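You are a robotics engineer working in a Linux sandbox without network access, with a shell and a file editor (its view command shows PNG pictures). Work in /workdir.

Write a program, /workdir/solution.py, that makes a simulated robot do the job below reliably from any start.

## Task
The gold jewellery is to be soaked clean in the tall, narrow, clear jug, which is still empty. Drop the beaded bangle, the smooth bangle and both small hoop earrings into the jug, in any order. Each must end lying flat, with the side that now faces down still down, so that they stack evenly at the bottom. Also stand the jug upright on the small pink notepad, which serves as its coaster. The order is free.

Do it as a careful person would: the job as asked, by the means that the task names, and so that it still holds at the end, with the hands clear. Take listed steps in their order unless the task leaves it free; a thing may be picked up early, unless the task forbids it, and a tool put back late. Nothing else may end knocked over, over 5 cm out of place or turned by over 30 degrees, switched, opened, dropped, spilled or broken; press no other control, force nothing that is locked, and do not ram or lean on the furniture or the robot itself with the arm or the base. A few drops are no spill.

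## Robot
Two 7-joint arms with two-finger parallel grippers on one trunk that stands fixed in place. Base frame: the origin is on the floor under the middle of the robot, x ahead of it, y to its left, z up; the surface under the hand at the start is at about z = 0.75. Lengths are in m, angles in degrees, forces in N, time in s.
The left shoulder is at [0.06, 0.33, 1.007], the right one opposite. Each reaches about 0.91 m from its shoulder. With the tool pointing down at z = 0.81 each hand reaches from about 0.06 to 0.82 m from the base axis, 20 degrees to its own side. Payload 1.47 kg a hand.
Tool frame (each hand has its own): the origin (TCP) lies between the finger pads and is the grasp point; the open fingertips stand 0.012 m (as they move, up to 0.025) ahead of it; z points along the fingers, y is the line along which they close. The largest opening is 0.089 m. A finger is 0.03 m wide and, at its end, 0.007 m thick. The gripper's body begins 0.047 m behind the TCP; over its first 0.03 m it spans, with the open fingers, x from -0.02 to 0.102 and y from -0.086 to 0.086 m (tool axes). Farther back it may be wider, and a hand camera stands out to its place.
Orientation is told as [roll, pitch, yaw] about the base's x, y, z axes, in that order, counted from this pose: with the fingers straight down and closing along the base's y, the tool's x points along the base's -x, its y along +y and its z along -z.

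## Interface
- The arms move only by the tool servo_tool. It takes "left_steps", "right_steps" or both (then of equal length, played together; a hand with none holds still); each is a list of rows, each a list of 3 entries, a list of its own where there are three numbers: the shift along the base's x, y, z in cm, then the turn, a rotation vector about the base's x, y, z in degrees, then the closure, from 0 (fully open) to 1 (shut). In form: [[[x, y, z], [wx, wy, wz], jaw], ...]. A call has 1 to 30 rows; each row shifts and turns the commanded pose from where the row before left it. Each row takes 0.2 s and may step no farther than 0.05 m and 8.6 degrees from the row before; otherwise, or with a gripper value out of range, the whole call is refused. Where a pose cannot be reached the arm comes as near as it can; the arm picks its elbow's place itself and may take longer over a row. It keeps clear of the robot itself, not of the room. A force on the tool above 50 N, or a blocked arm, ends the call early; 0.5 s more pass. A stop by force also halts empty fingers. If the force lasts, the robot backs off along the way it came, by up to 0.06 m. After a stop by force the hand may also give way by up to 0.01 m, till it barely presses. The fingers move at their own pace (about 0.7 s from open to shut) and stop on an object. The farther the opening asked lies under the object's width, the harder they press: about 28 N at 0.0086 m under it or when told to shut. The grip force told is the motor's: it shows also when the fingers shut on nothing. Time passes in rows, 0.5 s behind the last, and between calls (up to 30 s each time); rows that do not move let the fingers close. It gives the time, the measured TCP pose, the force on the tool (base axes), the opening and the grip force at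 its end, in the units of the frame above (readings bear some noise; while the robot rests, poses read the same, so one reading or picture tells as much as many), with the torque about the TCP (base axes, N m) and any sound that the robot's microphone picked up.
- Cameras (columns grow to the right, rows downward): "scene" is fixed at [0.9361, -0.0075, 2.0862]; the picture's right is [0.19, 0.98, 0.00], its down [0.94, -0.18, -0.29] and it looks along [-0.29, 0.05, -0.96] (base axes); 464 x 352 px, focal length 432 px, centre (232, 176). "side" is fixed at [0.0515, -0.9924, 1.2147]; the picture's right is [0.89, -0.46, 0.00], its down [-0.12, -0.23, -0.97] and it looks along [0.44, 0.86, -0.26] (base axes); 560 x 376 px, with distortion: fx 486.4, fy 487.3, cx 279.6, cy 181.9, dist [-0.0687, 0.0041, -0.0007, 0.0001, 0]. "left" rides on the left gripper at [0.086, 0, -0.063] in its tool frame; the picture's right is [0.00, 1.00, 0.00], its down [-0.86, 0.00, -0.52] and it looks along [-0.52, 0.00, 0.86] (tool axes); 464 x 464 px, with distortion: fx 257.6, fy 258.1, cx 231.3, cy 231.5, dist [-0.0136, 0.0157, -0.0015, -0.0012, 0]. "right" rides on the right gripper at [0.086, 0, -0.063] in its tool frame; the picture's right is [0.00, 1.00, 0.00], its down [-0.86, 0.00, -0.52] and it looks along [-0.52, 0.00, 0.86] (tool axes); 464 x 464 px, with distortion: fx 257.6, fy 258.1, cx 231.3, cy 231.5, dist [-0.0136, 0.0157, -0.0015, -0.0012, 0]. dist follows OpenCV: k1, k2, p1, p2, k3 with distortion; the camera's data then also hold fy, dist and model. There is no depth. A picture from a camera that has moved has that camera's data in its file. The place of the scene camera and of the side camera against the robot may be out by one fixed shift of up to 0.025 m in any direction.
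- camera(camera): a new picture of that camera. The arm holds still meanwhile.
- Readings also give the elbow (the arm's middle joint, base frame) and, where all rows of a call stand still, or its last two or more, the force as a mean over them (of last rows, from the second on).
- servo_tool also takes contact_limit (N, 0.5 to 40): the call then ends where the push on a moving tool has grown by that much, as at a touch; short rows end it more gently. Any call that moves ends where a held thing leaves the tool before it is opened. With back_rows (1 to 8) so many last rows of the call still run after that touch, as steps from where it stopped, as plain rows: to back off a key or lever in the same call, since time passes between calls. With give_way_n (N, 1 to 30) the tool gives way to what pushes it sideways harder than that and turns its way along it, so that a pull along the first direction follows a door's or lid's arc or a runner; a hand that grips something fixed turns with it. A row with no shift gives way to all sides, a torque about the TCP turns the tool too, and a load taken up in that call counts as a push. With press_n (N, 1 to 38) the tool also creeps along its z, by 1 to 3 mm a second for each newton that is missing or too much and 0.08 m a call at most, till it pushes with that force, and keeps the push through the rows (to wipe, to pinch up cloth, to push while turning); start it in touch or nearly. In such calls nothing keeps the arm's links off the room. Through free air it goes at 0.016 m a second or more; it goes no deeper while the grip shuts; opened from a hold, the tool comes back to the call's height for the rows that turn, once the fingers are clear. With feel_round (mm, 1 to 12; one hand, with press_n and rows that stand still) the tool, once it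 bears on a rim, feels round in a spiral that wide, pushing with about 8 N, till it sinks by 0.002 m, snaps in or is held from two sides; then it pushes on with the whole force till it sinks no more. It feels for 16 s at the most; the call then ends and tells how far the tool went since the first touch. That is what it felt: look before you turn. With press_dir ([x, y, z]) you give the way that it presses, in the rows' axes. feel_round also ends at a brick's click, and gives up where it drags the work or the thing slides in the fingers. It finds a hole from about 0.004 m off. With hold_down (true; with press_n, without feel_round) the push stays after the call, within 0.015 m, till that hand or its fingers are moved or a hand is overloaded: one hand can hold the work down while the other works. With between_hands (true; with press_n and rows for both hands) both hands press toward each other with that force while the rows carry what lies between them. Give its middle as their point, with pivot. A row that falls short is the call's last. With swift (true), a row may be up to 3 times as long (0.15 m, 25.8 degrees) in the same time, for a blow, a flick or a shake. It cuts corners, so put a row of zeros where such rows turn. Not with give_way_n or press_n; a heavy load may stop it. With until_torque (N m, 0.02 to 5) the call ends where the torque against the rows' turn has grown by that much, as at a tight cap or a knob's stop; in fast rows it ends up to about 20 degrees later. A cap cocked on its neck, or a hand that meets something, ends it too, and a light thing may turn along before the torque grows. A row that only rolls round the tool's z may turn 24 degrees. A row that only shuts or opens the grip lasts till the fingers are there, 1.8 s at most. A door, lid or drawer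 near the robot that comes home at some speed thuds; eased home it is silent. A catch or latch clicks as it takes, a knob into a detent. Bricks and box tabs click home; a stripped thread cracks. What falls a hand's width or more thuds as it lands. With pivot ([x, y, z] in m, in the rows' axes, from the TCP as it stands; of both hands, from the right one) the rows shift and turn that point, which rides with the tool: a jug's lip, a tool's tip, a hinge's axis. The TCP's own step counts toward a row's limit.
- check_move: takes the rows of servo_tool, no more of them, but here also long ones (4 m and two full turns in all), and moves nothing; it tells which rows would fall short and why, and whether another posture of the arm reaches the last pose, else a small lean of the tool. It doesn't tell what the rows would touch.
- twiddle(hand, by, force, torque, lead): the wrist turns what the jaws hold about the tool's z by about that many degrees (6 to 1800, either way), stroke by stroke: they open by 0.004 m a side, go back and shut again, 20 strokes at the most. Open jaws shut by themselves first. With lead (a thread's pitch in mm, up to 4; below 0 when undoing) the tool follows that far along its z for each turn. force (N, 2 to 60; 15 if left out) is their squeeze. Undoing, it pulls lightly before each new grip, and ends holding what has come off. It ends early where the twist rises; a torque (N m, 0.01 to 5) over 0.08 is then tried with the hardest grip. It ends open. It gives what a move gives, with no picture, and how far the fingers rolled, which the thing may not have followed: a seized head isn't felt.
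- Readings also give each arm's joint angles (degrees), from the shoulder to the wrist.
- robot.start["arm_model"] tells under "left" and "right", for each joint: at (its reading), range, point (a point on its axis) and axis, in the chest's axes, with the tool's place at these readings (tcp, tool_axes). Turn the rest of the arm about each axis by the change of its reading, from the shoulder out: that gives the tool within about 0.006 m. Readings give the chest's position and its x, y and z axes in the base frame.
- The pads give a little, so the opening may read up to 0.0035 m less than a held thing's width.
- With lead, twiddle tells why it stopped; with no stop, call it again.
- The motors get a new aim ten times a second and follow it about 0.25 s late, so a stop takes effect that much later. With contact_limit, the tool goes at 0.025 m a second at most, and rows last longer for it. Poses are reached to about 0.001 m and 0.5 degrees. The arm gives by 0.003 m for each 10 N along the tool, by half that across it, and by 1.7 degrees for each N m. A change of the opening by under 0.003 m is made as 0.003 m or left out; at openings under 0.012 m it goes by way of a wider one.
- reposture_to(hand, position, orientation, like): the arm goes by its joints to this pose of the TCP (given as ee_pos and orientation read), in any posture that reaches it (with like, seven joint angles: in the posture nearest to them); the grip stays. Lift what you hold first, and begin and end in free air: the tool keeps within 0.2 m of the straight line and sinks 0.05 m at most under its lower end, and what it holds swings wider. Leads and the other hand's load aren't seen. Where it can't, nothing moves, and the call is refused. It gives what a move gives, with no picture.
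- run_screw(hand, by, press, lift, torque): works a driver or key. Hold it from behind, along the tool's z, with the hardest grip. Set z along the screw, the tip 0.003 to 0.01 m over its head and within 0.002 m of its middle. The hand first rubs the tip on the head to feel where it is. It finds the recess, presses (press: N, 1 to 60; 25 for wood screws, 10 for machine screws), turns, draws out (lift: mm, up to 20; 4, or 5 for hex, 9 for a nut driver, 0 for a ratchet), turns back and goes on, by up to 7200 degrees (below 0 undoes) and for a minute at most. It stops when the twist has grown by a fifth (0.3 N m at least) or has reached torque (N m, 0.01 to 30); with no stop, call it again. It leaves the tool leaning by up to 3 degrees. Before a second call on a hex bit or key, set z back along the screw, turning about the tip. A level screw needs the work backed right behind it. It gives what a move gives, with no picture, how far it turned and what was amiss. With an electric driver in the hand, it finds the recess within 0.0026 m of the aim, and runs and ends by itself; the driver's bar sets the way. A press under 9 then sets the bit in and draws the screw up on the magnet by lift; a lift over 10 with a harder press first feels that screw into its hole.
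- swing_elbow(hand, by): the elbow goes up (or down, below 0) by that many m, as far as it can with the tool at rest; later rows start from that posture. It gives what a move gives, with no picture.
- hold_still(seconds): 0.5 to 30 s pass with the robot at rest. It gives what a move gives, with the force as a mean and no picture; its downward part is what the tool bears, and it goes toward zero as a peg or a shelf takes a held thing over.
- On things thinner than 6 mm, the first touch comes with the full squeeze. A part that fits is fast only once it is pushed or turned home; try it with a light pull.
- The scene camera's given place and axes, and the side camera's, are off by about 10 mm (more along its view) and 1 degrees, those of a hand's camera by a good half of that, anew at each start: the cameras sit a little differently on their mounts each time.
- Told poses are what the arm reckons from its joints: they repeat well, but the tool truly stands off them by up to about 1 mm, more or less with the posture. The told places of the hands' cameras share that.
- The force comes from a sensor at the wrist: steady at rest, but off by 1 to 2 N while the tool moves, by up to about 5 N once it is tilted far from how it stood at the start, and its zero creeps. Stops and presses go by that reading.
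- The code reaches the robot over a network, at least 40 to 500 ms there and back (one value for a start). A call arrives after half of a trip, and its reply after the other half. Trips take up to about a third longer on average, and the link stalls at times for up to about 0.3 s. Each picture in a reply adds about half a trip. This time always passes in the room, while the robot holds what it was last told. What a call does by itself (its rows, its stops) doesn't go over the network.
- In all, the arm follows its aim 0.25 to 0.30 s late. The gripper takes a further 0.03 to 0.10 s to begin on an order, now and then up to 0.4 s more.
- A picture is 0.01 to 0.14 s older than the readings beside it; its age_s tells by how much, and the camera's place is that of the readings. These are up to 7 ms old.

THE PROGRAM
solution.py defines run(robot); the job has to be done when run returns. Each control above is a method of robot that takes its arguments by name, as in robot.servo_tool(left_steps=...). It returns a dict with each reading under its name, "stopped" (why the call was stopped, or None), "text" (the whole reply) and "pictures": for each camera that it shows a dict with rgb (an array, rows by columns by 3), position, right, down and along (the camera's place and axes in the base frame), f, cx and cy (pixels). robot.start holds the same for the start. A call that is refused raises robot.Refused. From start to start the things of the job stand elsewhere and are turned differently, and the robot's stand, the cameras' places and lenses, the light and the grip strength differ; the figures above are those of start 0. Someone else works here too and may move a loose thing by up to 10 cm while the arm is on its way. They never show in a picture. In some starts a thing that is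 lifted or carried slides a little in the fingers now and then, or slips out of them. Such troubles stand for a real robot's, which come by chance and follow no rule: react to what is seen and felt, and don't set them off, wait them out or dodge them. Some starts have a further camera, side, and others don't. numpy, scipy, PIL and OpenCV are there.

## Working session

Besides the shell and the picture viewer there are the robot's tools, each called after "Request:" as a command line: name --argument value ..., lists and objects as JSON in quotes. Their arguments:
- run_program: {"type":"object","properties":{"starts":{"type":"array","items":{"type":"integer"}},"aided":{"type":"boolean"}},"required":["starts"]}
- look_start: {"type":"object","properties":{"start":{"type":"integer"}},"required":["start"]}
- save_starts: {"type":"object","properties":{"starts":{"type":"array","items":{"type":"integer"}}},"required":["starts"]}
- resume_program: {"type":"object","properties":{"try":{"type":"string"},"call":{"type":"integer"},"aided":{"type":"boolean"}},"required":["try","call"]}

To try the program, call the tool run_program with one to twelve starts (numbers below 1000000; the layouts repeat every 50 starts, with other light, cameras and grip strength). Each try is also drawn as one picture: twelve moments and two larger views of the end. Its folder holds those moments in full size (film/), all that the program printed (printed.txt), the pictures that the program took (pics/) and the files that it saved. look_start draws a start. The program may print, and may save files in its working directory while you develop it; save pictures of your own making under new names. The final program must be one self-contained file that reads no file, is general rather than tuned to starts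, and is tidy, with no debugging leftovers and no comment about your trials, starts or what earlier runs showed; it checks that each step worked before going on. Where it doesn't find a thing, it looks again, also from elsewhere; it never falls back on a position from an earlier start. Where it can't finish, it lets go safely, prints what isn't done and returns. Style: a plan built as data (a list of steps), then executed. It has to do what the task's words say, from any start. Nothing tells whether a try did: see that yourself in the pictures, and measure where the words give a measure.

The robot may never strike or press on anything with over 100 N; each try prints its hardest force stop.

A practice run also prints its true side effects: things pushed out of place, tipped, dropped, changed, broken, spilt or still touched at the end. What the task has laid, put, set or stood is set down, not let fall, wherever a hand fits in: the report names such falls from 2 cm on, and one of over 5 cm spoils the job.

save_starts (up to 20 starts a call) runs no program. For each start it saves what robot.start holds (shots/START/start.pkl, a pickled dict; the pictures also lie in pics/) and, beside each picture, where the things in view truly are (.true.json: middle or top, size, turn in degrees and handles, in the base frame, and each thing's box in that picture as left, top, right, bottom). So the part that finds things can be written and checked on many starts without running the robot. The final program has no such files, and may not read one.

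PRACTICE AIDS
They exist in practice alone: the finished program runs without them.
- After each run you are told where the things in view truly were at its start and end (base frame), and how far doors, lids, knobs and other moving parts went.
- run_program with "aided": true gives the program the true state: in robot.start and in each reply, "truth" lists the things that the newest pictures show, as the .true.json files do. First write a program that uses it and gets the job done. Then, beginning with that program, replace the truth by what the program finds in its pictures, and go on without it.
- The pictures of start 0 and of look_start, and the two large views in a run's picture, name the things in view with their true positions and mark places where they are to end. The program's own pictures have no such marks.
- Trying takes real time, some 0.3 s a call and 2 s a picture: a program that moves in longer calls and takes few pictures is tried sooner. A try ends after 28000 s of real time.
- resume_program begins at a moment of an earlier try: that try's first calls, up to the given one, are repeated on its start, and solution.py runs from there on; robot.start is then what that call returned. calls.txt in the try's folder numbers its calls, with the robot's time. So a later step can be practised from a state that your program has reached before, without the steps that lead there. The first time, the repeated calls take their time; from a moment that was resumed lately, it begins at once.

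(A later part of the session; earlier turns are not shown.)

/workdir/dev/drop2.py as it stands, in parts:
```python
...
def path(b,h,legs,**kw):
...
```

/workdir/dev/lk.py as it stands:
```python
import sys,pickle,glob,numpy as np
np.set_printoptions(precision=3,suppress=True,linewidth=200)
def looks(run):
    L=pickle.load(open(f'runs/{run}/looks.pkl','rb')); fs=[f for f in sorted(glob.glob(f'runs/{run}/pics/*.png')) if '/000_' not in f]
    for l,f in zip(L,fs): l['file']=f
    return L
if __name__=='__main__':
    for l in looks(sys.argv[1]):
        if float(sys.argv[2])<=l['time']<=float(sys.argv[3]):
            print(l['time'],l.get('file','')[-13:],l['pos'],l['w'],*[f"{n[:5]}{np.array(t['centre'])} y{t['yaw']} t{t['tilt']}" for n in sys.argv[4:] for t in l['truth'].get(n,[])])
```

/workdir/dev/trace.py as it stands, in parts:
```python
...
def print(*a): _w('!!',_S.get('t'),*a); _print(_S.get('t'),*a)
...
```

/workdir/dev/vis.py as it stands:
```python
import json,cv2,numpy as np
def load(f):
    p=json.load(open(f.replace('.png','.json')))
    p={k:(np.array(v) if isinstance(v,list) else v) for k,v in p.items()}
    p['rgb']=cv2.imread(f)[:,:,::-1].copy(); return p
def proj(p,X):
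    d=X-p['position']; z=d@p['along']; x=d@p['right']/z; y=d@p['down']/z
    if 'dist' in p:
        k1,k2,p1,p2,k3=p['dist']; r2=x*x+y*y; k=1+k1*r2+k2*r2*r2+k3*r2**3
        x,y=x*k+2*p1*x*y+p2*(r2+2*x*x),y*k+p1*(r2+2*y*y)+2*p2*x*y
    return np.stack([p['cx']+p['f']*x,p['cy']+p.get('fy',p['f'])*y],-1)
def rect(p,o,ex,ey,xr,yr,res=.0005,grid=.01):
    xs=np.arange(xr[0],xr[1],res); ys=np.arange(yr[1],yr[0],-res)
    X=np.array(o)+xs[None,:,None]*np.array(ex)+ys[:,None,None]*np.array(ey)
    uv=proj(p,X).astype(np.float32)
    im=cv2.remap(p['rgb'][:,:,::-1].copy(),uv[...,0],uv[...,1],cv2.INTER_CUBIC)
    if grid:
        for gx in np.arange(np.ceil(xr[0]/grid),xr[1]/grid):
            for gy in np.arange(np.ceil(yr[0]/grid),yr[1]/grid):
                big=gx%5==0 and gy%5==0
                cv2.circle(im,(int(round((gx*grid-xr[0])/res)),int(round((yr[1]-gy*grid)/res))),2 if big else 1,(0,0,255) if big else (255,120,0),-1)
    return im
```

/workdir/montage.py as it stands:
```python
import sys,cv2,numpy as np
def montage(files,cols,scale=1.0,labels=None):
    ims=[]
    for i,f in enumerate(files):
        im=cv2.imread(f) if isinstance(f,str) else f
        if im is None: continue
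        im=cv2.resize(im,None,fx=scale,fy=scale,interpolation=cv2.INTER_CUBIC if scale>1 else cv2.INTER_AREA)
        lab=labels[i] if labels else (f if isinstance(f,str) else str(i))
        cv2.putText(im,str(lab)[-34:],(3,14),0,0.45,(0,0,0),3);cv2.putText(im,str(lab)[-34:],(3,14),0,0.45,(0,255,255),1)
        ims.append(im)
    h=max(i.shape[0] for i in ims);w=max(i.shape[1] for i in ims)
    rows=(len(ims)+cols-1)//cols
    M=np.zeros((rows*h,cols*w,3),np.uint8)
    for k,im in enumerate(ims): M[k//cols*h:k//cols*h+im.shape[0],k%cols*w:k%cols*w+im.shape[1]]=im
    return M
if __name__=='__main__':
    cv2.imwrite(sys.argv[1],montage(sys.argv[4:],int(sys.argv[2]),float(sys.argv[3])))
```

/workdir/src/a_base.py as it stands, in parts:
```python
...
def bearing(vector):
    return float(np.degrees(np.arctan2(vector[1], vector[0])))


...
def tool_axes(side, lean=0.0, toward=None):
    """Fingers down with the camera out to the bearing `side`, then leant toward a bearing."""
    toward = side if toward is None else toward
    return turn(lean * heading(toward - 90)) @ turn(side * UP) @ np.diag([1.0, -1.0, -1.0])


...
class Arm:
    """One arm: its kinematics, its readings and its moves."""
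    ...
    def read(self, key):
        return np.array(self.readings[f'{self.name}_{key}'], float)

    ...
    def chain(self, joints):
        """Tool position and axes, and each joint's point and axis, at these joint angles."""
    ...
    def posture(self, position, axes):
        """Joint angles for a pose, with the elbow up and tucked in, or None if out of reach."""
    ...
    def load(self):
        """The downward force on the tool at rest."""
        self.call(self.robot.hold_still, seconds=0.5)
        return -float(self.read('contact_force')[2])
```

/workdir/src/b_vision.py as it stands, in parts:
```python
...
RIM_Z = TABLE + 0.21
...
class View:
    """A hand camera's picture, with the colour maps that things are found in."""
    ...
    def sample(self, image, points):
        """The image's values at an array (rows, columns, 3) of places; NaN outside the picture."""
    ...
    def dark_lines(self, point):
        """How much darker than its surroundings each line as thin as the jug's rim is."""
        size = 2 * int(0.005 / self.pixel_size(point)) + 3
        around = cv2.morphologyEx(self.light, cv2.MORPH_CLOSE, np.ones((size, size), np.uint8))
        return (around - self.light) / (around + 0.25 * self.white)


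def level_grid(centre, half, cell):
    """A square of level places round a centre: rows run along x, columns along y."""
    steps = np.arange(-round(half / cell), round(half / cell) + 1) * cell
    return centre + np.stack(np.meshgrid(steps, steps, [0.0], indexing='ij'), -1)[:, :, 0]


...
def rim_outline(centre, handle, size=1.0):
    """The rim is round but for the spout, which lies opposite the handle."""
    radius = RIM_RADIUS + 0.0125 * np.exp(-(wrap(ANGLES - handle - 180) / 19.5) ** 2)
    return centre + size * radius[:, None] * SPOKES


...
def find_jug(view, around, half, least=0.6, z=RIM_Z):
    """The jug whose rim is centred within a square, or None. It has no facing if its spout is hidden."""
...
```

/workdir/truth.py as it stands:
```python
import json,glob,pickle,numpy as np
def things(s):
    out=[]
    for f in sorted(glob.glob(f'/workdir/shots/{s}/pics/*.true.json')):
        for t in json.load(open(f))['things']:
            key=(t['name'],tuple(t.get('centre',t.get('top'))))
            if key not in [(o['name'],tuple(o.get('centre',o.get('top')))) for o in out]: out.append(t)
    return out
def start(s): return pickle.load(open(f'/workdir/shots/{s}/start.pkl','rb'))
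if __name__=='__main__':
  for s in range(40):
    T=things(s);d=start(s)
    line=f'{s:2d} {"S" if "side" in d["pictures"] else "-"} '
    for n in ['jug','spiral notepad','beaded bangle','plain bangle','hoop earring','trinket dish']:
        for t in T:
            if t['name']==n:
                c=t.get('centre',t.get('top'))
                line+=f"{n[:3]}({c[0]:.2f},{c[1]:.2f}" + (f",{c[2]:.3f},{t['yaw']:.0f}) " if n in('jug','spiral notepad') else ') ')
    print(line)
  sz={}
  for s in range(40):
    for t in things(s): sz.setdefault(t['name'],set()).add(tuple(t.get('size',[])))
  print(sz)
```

```bash
cd /workdir; head -4 runs/036_start7/trace.txt | cut -c1-200; grep -v -e '^  held' -e '^  jug left' runs/036_start22/trace.txt | cut -c1-170; python3 montage.py /tmp/m.png 4 0.85 $(ls runs/036_start7/pics/*.png | grep -v 000_ | head -8)
```

```text
survey t 56.9 views 8 ['b7(0,-0)', 's5(0,-0)', 'h6(0,-1)', 'h6(-1,-0)'] jug None None pad [ 0.782 -0.043]
survey t 108.2 views 8 ['b7(0,-1)', 's5(0,-1)', 'h6(0,-1)', 'h6(-1,-0)'] jug None None pad [ 0.78  -0.043]
survey t 161.1 views 8 ['b7(0,-1)', 's5(0,-1)', 'h6(0,-1)', 'h6(-1,-0)'] jug None None pad [ 0.78  -0.043]
survey t 222.5 views 8 ['b7(0,-0)', 's5(0,-0)', 'h6(0,-1)', 'h6(-1,-0)'] jug None None pad [ 0.782 -0.043]
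survey t 20.2 views 3 ['b3(-0,1)', 's3(-2,1)', 'h3(2,-1)', 'h3(-2,2)'] jug [0.605 0.052] -140 pad [ 0.837 -0.21 ]
  jug right [0.605 0.053] err 0,0 0 q0.96 gold 0
  down False 0.9428
!! 44.3 bring the jug within reach: the rim was missed
survey t 63.3 views 3 ['b3(-1,0)', 's3(-1,1)', 'h3(-1,-2)', 'h3(-2,1)'] jug [0.648 0.135] -136 pad [ 0.84  -0.205]
  jug right [0.648 0.135] err 0,0 1 q0.83 gold 0
  load t 85.7 7.9 w 6.1 tq [-0.26  0.05 -0.05] true tilt 4 [0.634, 0.112, 0.859]
  down True 0.9796
rim right t 92.4 [0.65 0.09 0.98] [ 0.55 -0.02  0.98] 3
  jug right [0.582 0.021] err -1,1 -1 q0.97 gold 0
survey t 115.8 views 3 ['b3(-0,0)', 's3(-1,1)', 'h3(0,-2)', 'h3(-2,1)'] jug [0.582 0.02 ] -148 pad [ 0.837 -0.205]
  jug right [0.582 0.02 ] err -1,0 0 q0.93 gold 0
  load t 141.4 8.6 w 6.1 tq [-0.36  0.09 -0.  ] true tilt 4 [0.567, 0.001, 0.879]
  down True 0.955
rim right t 148.7 [ 0.61 -0.02  0.98] [0.58 0.   0.98] 3
  jug right [0.552 0.025] err -1,0 0 q0.94 gold 0
pick hoop earring [0.759 0.02 ] left side 30 lean 28 cost 0.944 t 160.6
  sight ba -0,-1 seen -1,-1 -2 tilt 0 ho q0.85 post 0.020
  sight ba -0,-1 seen -0,-1 -6 tilt 0 ho q0.93 post 0.096
   stop 180.4 left stopped in row 13 (left hand): the arm was blocked (hand on something  [0.7693 0.0135 0.8076]
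!! 180.4 drop the first hoop earring into the jug: the hand met something above the hoop earring
dropped False t 185.3 
survey t 201.6 views 3 ['b3(-1,0)', 'h3(-0,-1)', 'h3(-2,0)', 's2(-1,0)'] jug [0.551 0.026] -123 pad [ 0.835 -0.205]
pick hoop earring [0.505 0.304] left side -20 lean 0 cost 0.006 t 207.6
  sight ba -2,0 seen -2,0 -3 tilt 0 ho q0.86 post 0.024
  sight ba -2,0 seen -2,1 -3 tilt 0 ho q0.92 post 0.030
  grip 36.0/25.7 41.1/0.4 36.0/1.7 z 0.7748 Fz 1.0
dropped True t 248.1 h(-32,2,2)t0
pick hoop earring [0.759 0.021] left side -90 lean 44 cost 0.687 t 248.1
  sight ba -1,-1 seen -1,-0 -2 tilt 0 ho q0.88 post 0.010
  sight ba -1,-0 seen -0,0 -4 tilt 0 ho q0.92 post 0.083
!! 276.3 drop the second hoop earring into the jug: the fingers missed the hoop earring
dropped False t 281.8 h(-32,2,2)t0
survey t 299.4 views 3 ['b3(-1,0)', 'h3(-1,-0)', 'h3(-1,0)', 's2(-1,0)'] jug [0.551 0.026] -123 pad [ 0.835 -0.203]
pick hoop earring [0.775 0.02 ] left side 20 lean 28 cost 0.919 t 307.6
  sight ba -1,-0 seen -1,-0 -5 tilt 0 ho q0.90 post 0.004
  sight ba -1,-0 seen -1,-0 -7 tilt 0 ho q0.93 post 0.044
!! 326.7 drop the second hoop earring into the jug: the left arm fell short: out of reach
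dropped False t 332.1 h(-32,2,2)t0
survey t 349.9 views 3 ['b3(-1,0)', 'h3(-1,0)', 'h3(-1,-0)', 's2(-1,0)'] jug [0.551 0.026] -123 pad [ 0.835 -0.203]
pick hoop earring [0.775 0.02 ] left side 20 lean 28 cost 0.919 t 359.7
  sight ba -1,0 seen -1,-0 -3 tilt 0 ho q0.89 post 0.005
  sight ba -1,-0 seen -1,-0 -6 tilt 0 ho q0.93 post 0.088
!! 380.6 drop the second hoop earring into the jug: the left arm fell short: out of reach
dropped False t 386.6 h(-32,3,2)t0
survey t 402.6 views 3 ['b3(-1,0)', 'h3(-1,-0)', 'h3(-1,-1)', 's2(-1,0)'] jug [0.551 0.026] -123 pad [ 0.835 -0.203]
pick hoop earring [0.775 0.02 ] left side 20 lean 28 cost 0.919 t 410.3
  sight ba -1,-0 seen -1,-0 -4 tilt 0 ho q0.90 post 0.019
  sight ba -1,-0 seen -1,-0 -7 tilt 0 ho q0.93 post 0.054
!! 436.0 drop the second hoop earring into the jug: the left arm fell short: out of reach
dropped False t 441.2 h(-31,3,2)t0
survey t 461.6 views 3 ['b3(-1,0)', 'h3(-1,-0)', 'h3(-2,-1)', 's2(-1,0)'] jug [0.551 0.026] -123 pad [ 0.833 -0.203]
pick hoop earring [0.775 0.02 ] left side 20 lean 28 cost 0.919 t 472.8
  sight ba -1,-0 seen -1,0 -4 tilt 0 ho q0.89 post 0.014
  sight ba -1,-0 seen -1,0 -6 tilt 0 ho q0.92 post 0.088
   stop 500.9 left stopped in row 1 (left hand): the arm was blocked (hand on something o [0.7821 0.0181 0.8098]
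!! 500.9 drop the second hoop earring into the jug: the left arm fell short: stopped in row 1 (left hand): the arm was blocked (hand on something outside); the commanded 
dropped False t 505.6 h(-32,3,2)t0
pick smooth bangle [0.4   0.278] left side 0 lean 0 cost 0.072 t 505.6
  sight ba -1,0 seen -0,1  tilt 0 sm q1.00 
  sight ba -1,0 seen -1,0  tilt 0 sm q1.00 
  grip 66.0/25.8 71.1/0.0 z 0.7706 Fz 0.3
!! 548.5 drop the smooth bangle into the jug: the smooth bangle slipped
dropped False t 553.0 h(-32,3,2)t0
survey t 572.0 views 3 ['b3(-1,0)', 's3(-1,0)', 'h3(-1,0)', 'h3(-1,-1)'] jug [0.551 0.026] -123 pad [ 0.835 -0.203]
pick smooth bangle [0.4   0.278] left side 0 lean 0 cost 0.256 t 583.5
  sight ba -1,1 seen -1,1  tilt 0 sm q1.00 
  sight ba -1,1 seen -1,1  tilt 0 sm q1.00 
   stop 627.2 left stopped in row 1 (left hand): the held thing left the tool; the comman [0.4002 0.2791 0.7697]
  grip 63.2/25.5 76.5/0.0 66.3/25.9 71.1/0.1 66.3/1.5 71.1/0.1 66.3/2.3 z 0.7697 Fz -0.2
dropped True t 642.5 h(-31,3,2)t0 p(1,2,5)t4
pick beaded bangle [0.617 0.243] left side -120 lean 0 cost 0.140 t 642.5
  sight ba -1,0 seen -1,0  tilt 0 be q1.00 
  sight ba -0,1 seen 0,1  tilt 0 be q0.96 
  grip 76.5/26.3 81.3/0.0 76.5/0.8 81.6/0.1 76.5/1.8 z 0.7674 Fz -0.4
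dropped True t 700.8 h(-31,3,2)t0 p(1,2,5)t4 b(2,-0,14)t4
  jug right [0.551 0.026] err -1,1 0 q0.99 gold 3102
handle w 0.0136 off 0,-1,1 F 25.8 unloaded 1.1
  load t 737.8 9.8 w 13.3 tq [-0.01 -0.45 -0.01] true tilt 1 [0.539, 0.009, 0.88]
  load t 741.0 9.8 w 13.6 tq [-0.01 -0.46 -0.01] true tilt 3 [0.613, -0.056, 0.877]
  load t 744.1 10.0 w 13.6 tq [-0.01 -0.42 -0.01] true tilt 3 [0.688, -0.117, 0.877]
  load t 747.7 9.9 w 13.6 tq [-0.05 -0.43 -0.01] true tilt 3 [0.727, -0.148, 0.877]
!! 752.8 CAP
elbow 0.3401 cpu 225
```

View /tmp/m.png

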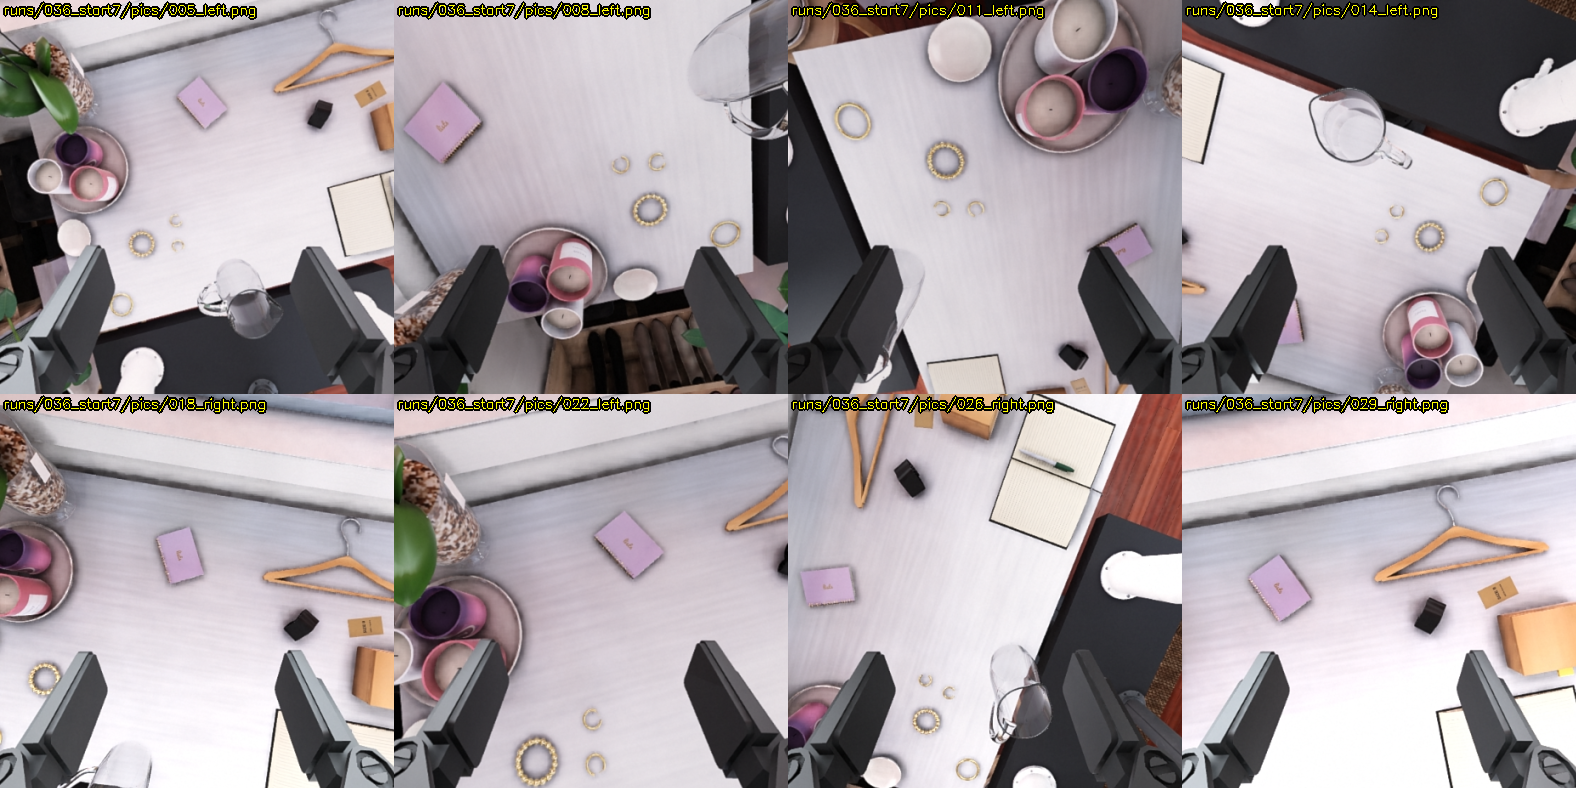

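```bash
cd /workdir; cat > dev/w5.py <<'E'
import sys,glob,time; sys.path[:0]=['/workdir','/workdir/dev']
from vis import load,rect
from lk import looks
exec(open('src/a_base.py').read()+open('src/b_vision.py').read())
L=looks('036_start7'); c=np.array([.262,-.006,RIM_Z]); ims=[]
for l in (L[0],L[3],L[6]):
    v=View(load(l['file']),l['mount'])
    print(find_jug(v,c,.03,.3), find_jug(v,[.58,-.03],.4,.3))
    g=level_grid(c,.11,.0006)
    im=np.dstack([v.sample(v.picture['rgb'][...,c],g) for c in (2,1,0)]); li=np.clip(v.sample(v.dark_lines(c),g)*600,0,255)
    ims.append(np.nan_to_num(np.vstack([im,np.dstack([li]*3)])).astype(np.uint8))
cv2.imwrite('/tmp/m.png',np.hstack(ims))
E
python3 dev/w5.py; awk '$0 ~ /./' runs/036_start22/calls.txt | sed -n '1,3p'; grep -n -E ' (17[0-9]|180|32[0-9]|53[0-9]|54[0-9])\.[0-9]' runs/036_start22/calls.txt | cut -c1-220;  grep -v -e '^  jug left' runs/036_start18/trace.txt | cut -c1-170 | head -60
```

```text
None Thing(kind='jug', centre=array([0.596, 0.243, 0.96 ]), facing=None, quality=np.float64(0.375), sightings=[])
Thing(kind='jug', centre=array([ 0.262, -0.006,  0.96 ]), facing=np.float64(80.50570731328895), quality=np.float64(0.6388888888888888), sightings=[]) Thing(kind='jug', centre=array([ 0.262, -0.006,  0.96 ]), facing=np.float64(80.58367496701305), quality=np.float64(0.6388888888888888), sightings=[])
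Thing(kind='jug', centre=array([ 0.267, -0.006,  0.96 ]), facing=None, quality=np.float64(0.4166666666666667), sightings=[]) Thing(kind='jug', centre=array([ 0.267, -0.006,  0.96 ]), facing=None, quality=np.float64(0.4166666666666667), sightings=[])
1 3.6 s reposture_to
2 8.0 s reposture_to
3 8.2 s camera
83:83 170.5 s servo_tool
84:84 174.8 s servo_tool
85:85 175.1 s camera
86:86 177.2 s servo_tool
87:87 180.4 s servo_tool
157:157 323.0 s servo_tool
158:158 323.3 s camera
159:159 326.7 s servo_tool
160:160 329.0 s servo_tool
230:230 532.7 s servo_tool
231:231 535.6 s servo_tool
232:232 536.5 s servo_tool
233:233 538.4 s servo_tool
234:234 539.6 s servo_tool
235:235 541.8 s servo_tool
236:236 543.0 s servo_tool
237:237 543.2 s camera
238:238 544.4 s servo_tool
239:239 547.3 s servo_tool
240:240 548.5 s servo_tool
survey t 22.3 views 3 ['b3(0,0)', 's3(-0,0)', 'h3(2,0)', 'h3(-0,0)'] jug [ 0.697 -0.162] -93 pad [ 0.835 -0.002]
  jug right [ 0.696 -0.166] err 0,2 -1 q0.97 gold 0
  load t 45.1 8.6 w 6.0 tq [0.3  0.09 0.01] true tilt 4 [0.687, -0.19, 0.879]
  down True 0.9535
rim right t 52.6 [ 0.65 -0.16  0.98] [ 0.5  -0.04  0.98] 3
  jug right [ 0.534 -0.06 ] err 1,2 0 q0.99 gold 0
pick hoop earring [0.728 0.251] left side 160 lean 0 cost 0.384 t 61.4
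  sight ba 1,0 seen 1,-1 -5 tilt 0 ho q0.90 post 0.002
  sight ba 1,0 seen 1,-0 -9 tilt 0 ho q0.92 post 0.036
!! 77.8 drop the first hoop earring into the jug: the hand met something above the hoop earring
dropped False t 83.8 
survey t 97.6 views 3 ['b3(0,0)', 's3(0,-0)', 'h2(2,0)', 'h3(-0,-0)'] jug [ 0.534 -0.062] -131 pad [ 0.835 -0.007]
pick hoop earring [0.572 0.154] left side -20 lean 0 cost 0.000 t 103.0
  sight ba -1,0 seen -1,1 -2 tilt 0 ho q0.85 post 0.021
  sight ba -1,0 seen -1,1 -4 tilt 0 ho q0.86 post 0.064
  grip 35.2/27.7 40.0/0.1 35.2/2.7 z 0.7745 Fz 1.2
  held t 125.0 F 2.7 off -1,-1,0 err -1,1,-0 true tilt 0 from jug 39,216,-193
  held t 129.7 F 2.7 off -2,-3,-0 err -1,2,-0 true tilt 0 from jug -80,-22,36
!! 139.4 drop the first hoop earring into the jug: the jug has moved
dropped False t 147.2 
survey t 163.7 views 3 ['b3(-0,0)', 's3(0,0)', 'h2(1,0)', 'h3(-0,1)'] jug [ 0.595 -0.029] -132 pad [ 0.835 -0.005]
pick hoop earring [0.571 0.155] left side -20 lean 0 cost 0.000 t 169.9
  sight ba -0,1 seen 0,1 0 tilt 0 ho q0.83 post 0.017
  sight ba -0,1 seen -0,1 -2 tilt 0 ho q0.88 post 0.057
  grip 35.2/27.8 40.4/0.4 35.2/2.0 z 0.7745 Fz 2.4
  held t 192.4 F 2.5 off 1,-0,0 err -0,1,0 true tilt 0 from jug -23,183,-193
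  held t 197.0 F 1.9 off 0,-0,-0 err -1,-0,0 true tilt 0 from jug -20,-5,36
  held t 198.8 F 2.4 off 0,0,0 err -1,-1,0 true tilt 0 from jug -20,-5,4
dropped True t 203.7 h(-33,-9,2)t0
pick hoop earring [0.728 0.251] left side -30 lean 0 cost 0.402 t 203.7
  sight ba 1,0 seen 1,0 -6 tilt 0 ho q0.93 post 0.012
  sight ba 1,1 seen 1,1 -7 tilt 0 ho q0.90 post 0.092
!! 220.6 drop the second hoop earring into the jug: the hand met something above the hoop earring
dropped False t 225.5 h(-33,-9,2)t0
survey t 241.0 views 3 ['b3(-0,1)', 's3(-0,-0)', 'h2(1,0)', 'h1(-2,-0)'] jug [ 0.595 -0.029] -130 pad [ 0.835 -0.005]
pick hoop earring [0.728 0.25 ] left side -160 lean 0 cost 0.505 t 247.8
  sight ba 1,0 seen 1,0 -3 tilt 0 ho q0.92 post 0.007
  sight ba 1,0 seen 1,0 -7 tilt 0 ho q0.93 post 0.056
!! 267.4 drop the second hoop earring into the jug: the hand met something above the hoop earring
dropped False t 273.6 h(-33,-9,2)t0
survey t 289.3 views 3 ['b3(-0,1)', 's3(0,-0)', 'h2(1,1)', 'h1(-1,-0)'] jug [ 0.595 -0.029] -130 pad [ 0.835 -0.005]
pick hoop earring [0.728 0.251] left side 20 lean 52 cost 0.376 t 296.0
  sight ba 1,0 seen 1,-0 -3 tilt 0 ho q0.93 post -0.005
  sight ba 1,0 seen 1,0 -4 tilt 0 ho q0.89 post 0.082
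   stop 323.1 left stopped in row 1 (left hand): the held thing left the tool; the comman [0.7201 0.2473 0.7769]
  grip 34.5/27.5 39.3/0.1 34.5/1.1 38.7/0.0 34.5/0.5 39.3/0.1 34.1/0.9 39.6/0.0 32.8/7.4 z 0.7776 Fz 2.7
  held t 332.0 F 8.0 off -4,-0,-5 err 1,0,0 true tilt 1 from jug 127,278,-195
  held t 336.5 F 7.9 off -4,-0,-5 err 0,1,-0 true tilt 1 from jug 16,3,37
!! 345.5 drop the second hoop earring into the jug: the jug has moved
dropped False t 350.4 h(-33,-9,2)t0
survey t 366.3 views 3 ['b3(-0,1)', 's3(-0,0)', 'h2(0,1)', 'h1(-2,-0)'] jug [ 0.595 -0.029] -130 pad [ 0.833 -0.005]
pick hoop earring [0.723 0.249] left side 10 lean 52 cost 0.373 t 372.1
  sight ba 0,0 seen 0,0 -3 tilt 0 ho q0.88 post 0.012
  sight ba 0,0 seen 1,0 -3 tilt 0 ho q0.93 post 0.091
  grip 35.2/28.4 40.0/0.1 35.2/2.9 z 0.7766 Fz -0.1
  held t 396.9 F 2.5 off 0,-1,0 err 1,0,-0 true tilt 0 from jug 127,278,-192
  held t 401.4 F 2.2 off -1,-1,-1 err 1,0,-0 true tilt 0 from jug 19,7,37
!! 410.3 drop the second hoop earring into the jug: the jug has moved
dropped False t 414.9 h(-33,-9,2)t0
survey t 432.9 views 3 ['b3(-0,0)', 's3(-0,-0)', 'h2(0,-0)'] jug [ 0.595 -0.029] -130 pad [ 0.835 -0.005]
```

View /tmp/m.png

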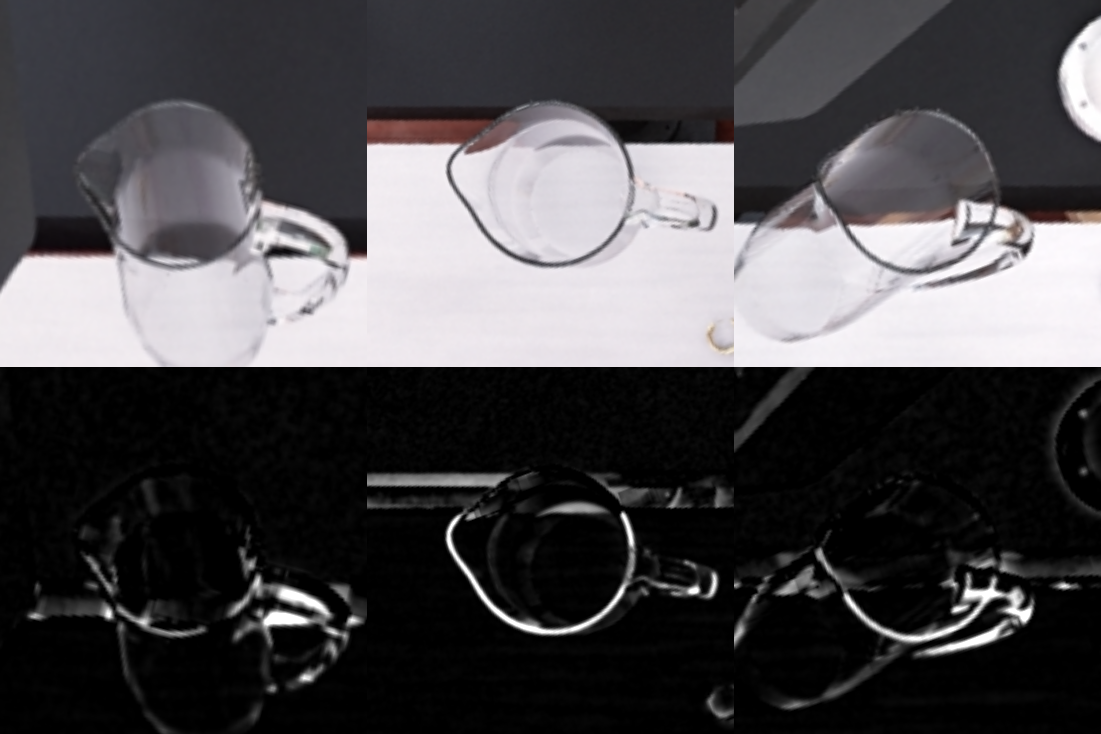

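```bash
cd /workdir; python3 dev/lk.py 036_start18 60 402 | awk '{print $1,$2,$3,$4,$5,$6}' | grep left | tr '\n' ';' | cut -c1-3000; python3 - <<'E'
import sys; sys.path[:0]=['/workdir','/workdir/dev']
from lk import looks
L=looks('036_start18'); fs=[l['file'] for l in L if l['arm']=='left' and l['pos'][0]>.69 and l['pos'][1]>.2 and l['pos'][2]<.83][:4]+[l['file'] for l in L if l['time'] in(332.0,336.5,401.4)]+[l['file'] for l in L if l['arm']=='left' and l['pos'][0]>.65 and l['pos'][1]>.2 and l['pos'][2]>1][:1]
open('/tmp/fs','w').write(' '.join(fs))
E
python3 montage.py /tmp/m.png 4 0.85 $(cat /tmp/fs)
```

```text
61.4 /040_left.png [ 0.491 -0.034 1.051];68.5 /045_left.png [0.708 0.253 1.025] 0.048;74.9 /049_left.png [0.729 0.25 0.796] 0.048;83.8 /055_left.png [ 0.492 -0.035 1.052];86.8 /058_left.png [0.48 0.051 1.302] 0.048;91.4 /061_left.png [0.518 0.089 1.12 ];97.6 /064_left.png [0.508 0.23 1.12 ];103.0 /067_left.png [ 0.491 -0.036 1.051];107.8 /071_left.png [0.571 0.154 1.025] 0.048;114.3 /075_left.png [0.571 0.154 0.797] 0.048;125.0 /085_left.png [0.571 0.155 0.789] 0.0352;129.7 /089_left.png [ 0.515 -0.053 1.018];144.3 /099_left.png [ 0.493 -0.035 1.051];147.2 /103_left.png [ 0.491 -0.005 1.051];151.4 /106_left.png [0.48 0.051 1.302] 0.048;156.8 /109_left.png [0.518 0.088 1.12 ];163.7 /111_left.png [0.508 0.23 1.12 ];169.9 /114_left.png [ 0.551 -0.007 1.051];174.7 /118_left.png [0.571 0.155 1.024] 0.048;181.7 /122_left.png [0.571 0.155 0.796] 0.048;192.4 /131_left.png [0.57 0.154 0.789] 0.0352;197.0 /134_left.png [ 0.573 -0.036 1.019];198.8 /136_left.png [ 0.573 -0.036 0.987];203.7 /141_left.png [ 0.551 -0.006 1.051];209.6 /145_left.png [0.709 0.253 1.025] 0.0488;217.2 /149_left.png [0.728 0.25 0.798] 0.0488;225.5 /155_left.png [ 0.55 -0.006 1.053];229.5 /158_left.png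 [0.48 0.051 1.302] 0.0488;234.6 /160_left.png [0.519 0.089 1.121] 0.0488;241.0 /163_left.png [0.508 0.23 1.121] 0.0488;247.8 /165_left.png [ 0.551 -0.006 1.052];255.3 /170_left.png [0.708 0.253 1.026] 0.0488;263.0 /173_left.png [0.728 0.251 0.797] 0.0488;273.6 /179_left.png [ 0.551 -0.006 1.052];277.9 /182_left.png [0.48 0.051 1.302] 0.0488;282.9 /184_left.png [0.518 0.089 1.121] 0.0488;289.3 /187_left.png [0.508 0.23 1.121] 0.0488;296.0 /189_left.png [ 0.551 -0.006 1.052];302.9 /193_left.png [0.721 0.248 1.026] 0.0488;311.1 /197_left.png [0.721 0.246 0.801] 0.0488;332.0 /212_left.png [0.721 0.247 0.791] 0.0328;336.5 /215_left.png [ 0.61 -0.028 1.022];350.4 /224_left.png [ 0.551 -0.006 1.052];355.1 /227_left.png [0.479 0.051 1.302] 0.0476;360.1 /230_left.png [0.518 0.088 1.12 ];366.3 /232_left.png [0.507 0.23 1.121] 0.0476;372.1 /234_left.png [ 0.55 -0.006 1.051];378.1 /238_left.png [0.716 0.248 1.025] 0.0476;385.6 /242_left.png [0.716 0.247 0.799] 0.0476;396.9 /250_left.png [0.716 0.246 0.792] 0.0352;401.4 /253_left.png [ 0.61 -0.027 1.021];
```

View /tmp/m.png

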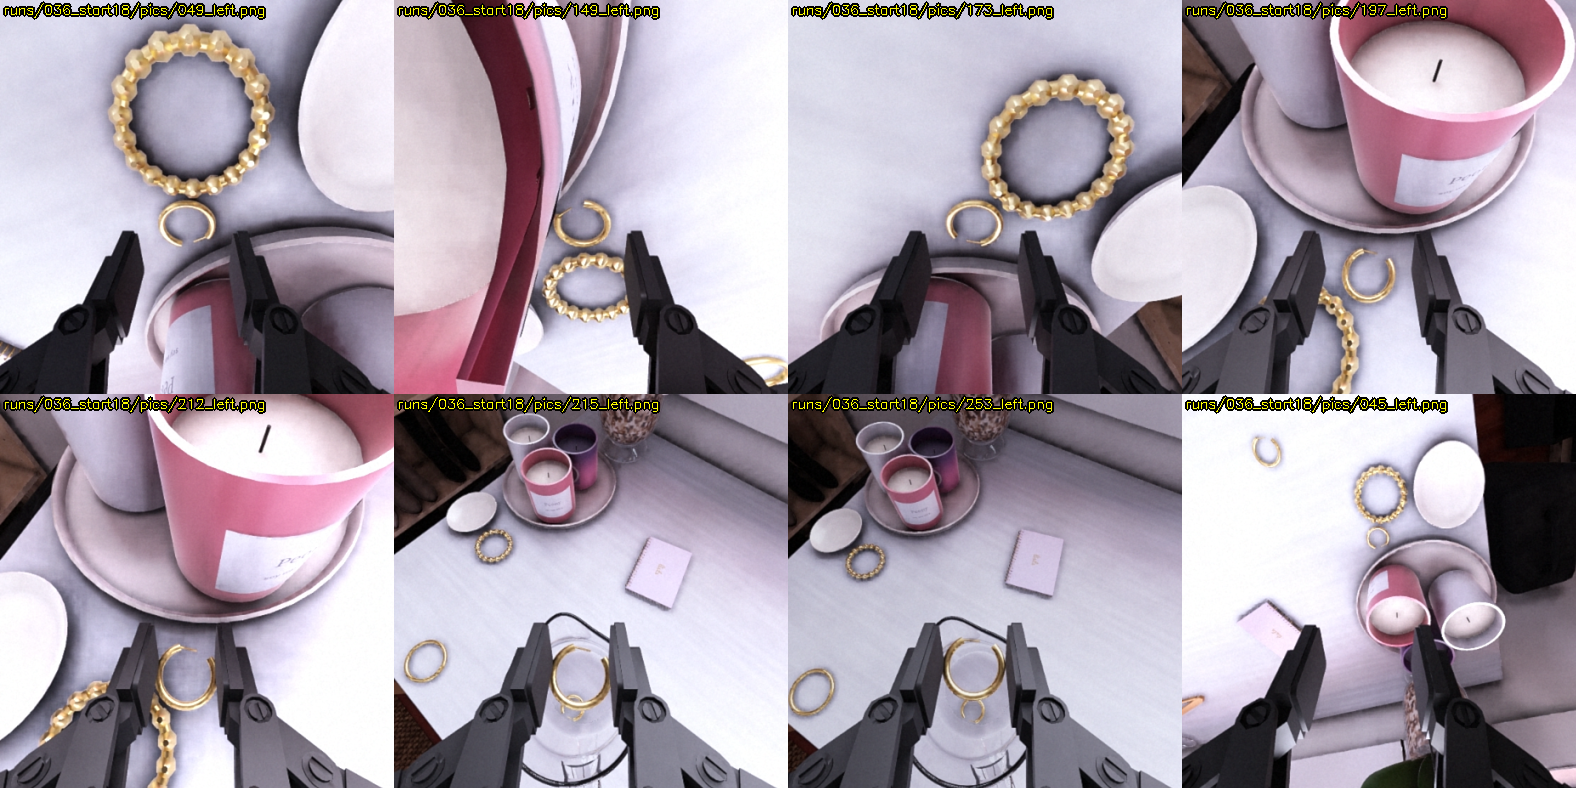

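```bash
cd /workdir; cat > dev/w6.py <<'E'
import sys,glob,time; sys.path[:0]=['/workdir','/workdir/dev']
from lk import looks
from truth import start
exec(open('src/a_base.py').read())
class R: start=start(22)
a=Arm(R,{}, 'left'); print(np.array(R.start['arm_model']['left']['range']).tolist())
for l in looks('036_start22'):
    if l['arm']=='left' and l['pos'][0]>.68 and l['w']<.05:
        A=l['axes']; j=a.posture(l['pos'],A)
        print(l['time'],l['file'][-12:],l['pos'],f'side {bearing(A[:,0]):.1f} lean {np.degrees(np.arcsin(A[2,0])):.1f} roll {np.degrees(np.arcsin(A[2,1])):.1f}',None if j is None else (j.round(),np.linalg.norm(a.chain(j)[2][4]-a.shoulder).round(3),a.chain(j)[2][3].round(2)))
E
python3 dev/w6.py
```

```text
[[-175.0, 175.0], [-116.0, 118.0], [-175.0, 175.0], [-3.0, 181.0], [-175.0, 175.0], [-95.0, 178.0], [-175.0, 175.0]]
167.1 106_left.png [0.725 0.038 1.025] side 29.9 lean 28.0 roll -0.3 (array([ 31.,  45.,  -0.,  50., -26.,  73.,  66.]), np.float64(0.631), array([0.27, 0.2 , 1.18]))
174.8 110_left.png [0.761 0.022 0.802] side 30.0 lean 28.2 roll 0.1 (array([ 30.,  64.,  -0.,  51., -30.,  54.,  75.]), np.float64(0.63), array([0.31, 0.19, 1.09]))
255.7 160_left.png [0.722 0.041 1.026] side -90.0 lean 43.9 roll -0.2 (array([ 11.,  46.,   0.,  53.,  44.,  76., -88.]), np.float64(0.627), array([0.3 , 0.28, 1.17]))
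263.9 163_left.png [0.759 0.025 0.802] side -90.1 lean 44.1 roll 0.2 (array([ 13.,  72.,  -0.,  41.,  48.,  66., -98.]), np.float64(0.641), array([0.35, 0.27, 1.05]))
314.9 189_left.png [0.741 0.036 1.025] side 19.9 lean 28.0 roll -0.1 (array([ 29.,  44.,  -0.,  52., -23.,  66.,  55.]), np.float64(0.628), array([0.27, 0.21, 1.18]))
323.0 193_left.png [0.779 0.019 0.809] side 20.3 lean 28.5 roll 0.5 (array([ 28.,  64.,   0.,  51., -28.,  48.,  64.]), np.float64(0.63), array([0.31, 0.2 , 1.09]))
367.4 212_left.png [0.74  0.037 1.026] side 20.0 lean 28.0 roll -0.0 (array([ 29.,  44.,  -0.,  53., -23.,  66.,  55.]), np.float64(0.627), array([0.27, 0.21, 1.18]))
377.1 215_left.png [0.779 0.02  0.808] side 20.2 lean 28.4 roll 0.4 (array([ 28.,  65.,   0.,  51., -28.,  48.,  64.]), np.float64(0.63), array([0.31, 0.2 , 1.08]))
419.2 234_left.png [0.74  0.037 1.025] side 19.9 lean 28.0 roll -0.1 (array([ 29.,  44.,  -0.,  53., -23.,  66.,  55.]), np.float64(0.627), array([0.27, 0.21, 1.18]))
430.3 238_left.png [0.779 0.019 0.808] side 20.3 lean 28.4 roll 0.5 (array([ 28.,  65.,   0.,  51., -28.,  48.,  64.]), np.float64(0.63), array([0.31, 0.2 , 1.08]))
481.5 257_left.png [0.74  0.037 1.026] side 20.0 lean 28.0 roll 0.1 (array([ 29.,  43.,  -0.,  53., -23.,  66.,  55.]), np.float64(0.627), array([0.27, 0.21, 1.18]))
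493.4 260_left.png [0.78  0.018 0.809] side 20.4 lean 28.6 roll 0.8 (array([ 28.,  65.,   0.,  50., -28.,  48.,  64.]), np.float64(0.63), array([0.31, 0.2 , 1.08]))
```

```bash
cd /workdir; cat > dev/w6.py <<'E'
import sys,glob,time; sys.path[:0]=['/workdir','/workdir/dev']
from lk import looks
from truth import start
exec(open('src/a_base.py').read()+open('src/b_vision.py').read())
class R: start=start(22)
a=Arm(R,{}, 'left')
rim=rim_outline(np.array([.552,.025,.96]),-123)
for p,A in ((np.array([.7693,.0135,.8076]),tool_axes(30,28)),(np.array([.779,.019,.809]),tool_axes(20,28)),(np.array([.759,.025,.78]),tool_axes(-90,44))):
    j=a.posture(p,A); P=a.chain(j)[2]; print(j.round(),P.round(3).tolist(), a.chain(j)[3][4:].round(2).tolist())
    for n,(u,v) in dict(fore=(P[3],P[4]),w=(P[4],P[5]),w2=(P[5],P[6]),ax=(P[4]-.3*a.chain(j)[3][4]*np.sign((P[4]-P[3])@a.chain(j)[3][4]),P[4])).items():
        S=np.linspace(u,v,30); d=np.linalg.norm(S[:,None]-rim,axis=2); print(n,d.min().round(3),S[d.min(axis=1).argmin()].round(3))
E
python3 dev/w6.py; python3 montage.py /tmp/m.png 3 1 runs/036_start22/pics/163_left.png runs/036_start22/pics/193_left.png runs/036_start22/pics/237_left.png; ls runs/036_start22/film | head -20
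```

```text
[ 30.  70.  -0.  40. -28.  59.  73.] [[0.06, 0.33, 1.007], [0.06, 0.33, 1.007], [0.298, 0.192, 1.108], [0.314, 0.183, 1.058], [0.615, 0.008, 1.015], [0.615, 0.008, 1.015], [0.708, -0.022, 0.94]] [[-0.81, 0.47, 0.34], [0.58, 0.68, 0.45], [-0.41, -0.23, 0.88]]
fore 0.057 [0.605 0.014 1.016]
w 0.058 [0.615 0.008 1.015]
w2 0.054 [0.631 0.003 1.002]
ax 0.058 [0.615 0.008 1.015]
[ 28.  65.  -0.  49. -27.  49.  63.] [[0.06, 0.33, 1.007], [0.06, 0.33, 1.007], [0.295, 0.205, 1.129], [0.314, 0.195, 1.081], [0.618, 0.033, 1.011], [0.618, 0.033, 1.011], [0.713, -0.005, 0.941]] [[-0.8, 0.43, 0.41], [0.58, 0.7, 0.42], [-0.44, -0.16, 0.88]]
fore 0.054 [0.608 0.038 1.013]
w 0.054 [0.618 0.033 1.011]
w2 0.052 [0.631 0.028 1.001]
ax 0.054 [0.618 0.033 1.011]
[ 13.  74.  -0.  41.  49.  64. -99.] [[0.06, 0.33, 1.007], [0.06, 0.33, 1.007], [0.335, 0.267, 1.088], [0.349, 0.264, 1.038], [0.684, 0.188, 0.966], [0.684, 0.188, 0.966], [0.759, 0.129, 0.888]] [[-0.89, 0.2, 0.42], [-0.16, 0.71, -0.69], [-0.0, 0.69, 0.72]]
fore 0.132 [0.615 0.204 0.981]
w 0.149 [0.684 0.188 0.966]
w2 0.149 [0.684 0.188 0.966]
ax 0.136 [0.629 0.2   0.992]
00_0s.png
01_26s.png
02_63s.png
03_89s.png
04_129s.png
05_166s.png
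06_238s.png
07_299s.png
08_426s.png
09_533s.png
10_713s.png
11_753s.png[ WARN:0@0.046] global loadsave.cpp:275 findDecoder imread_('runs/036_start22/pics/237_left.png'): can't open/read file: check file path/integrity
```

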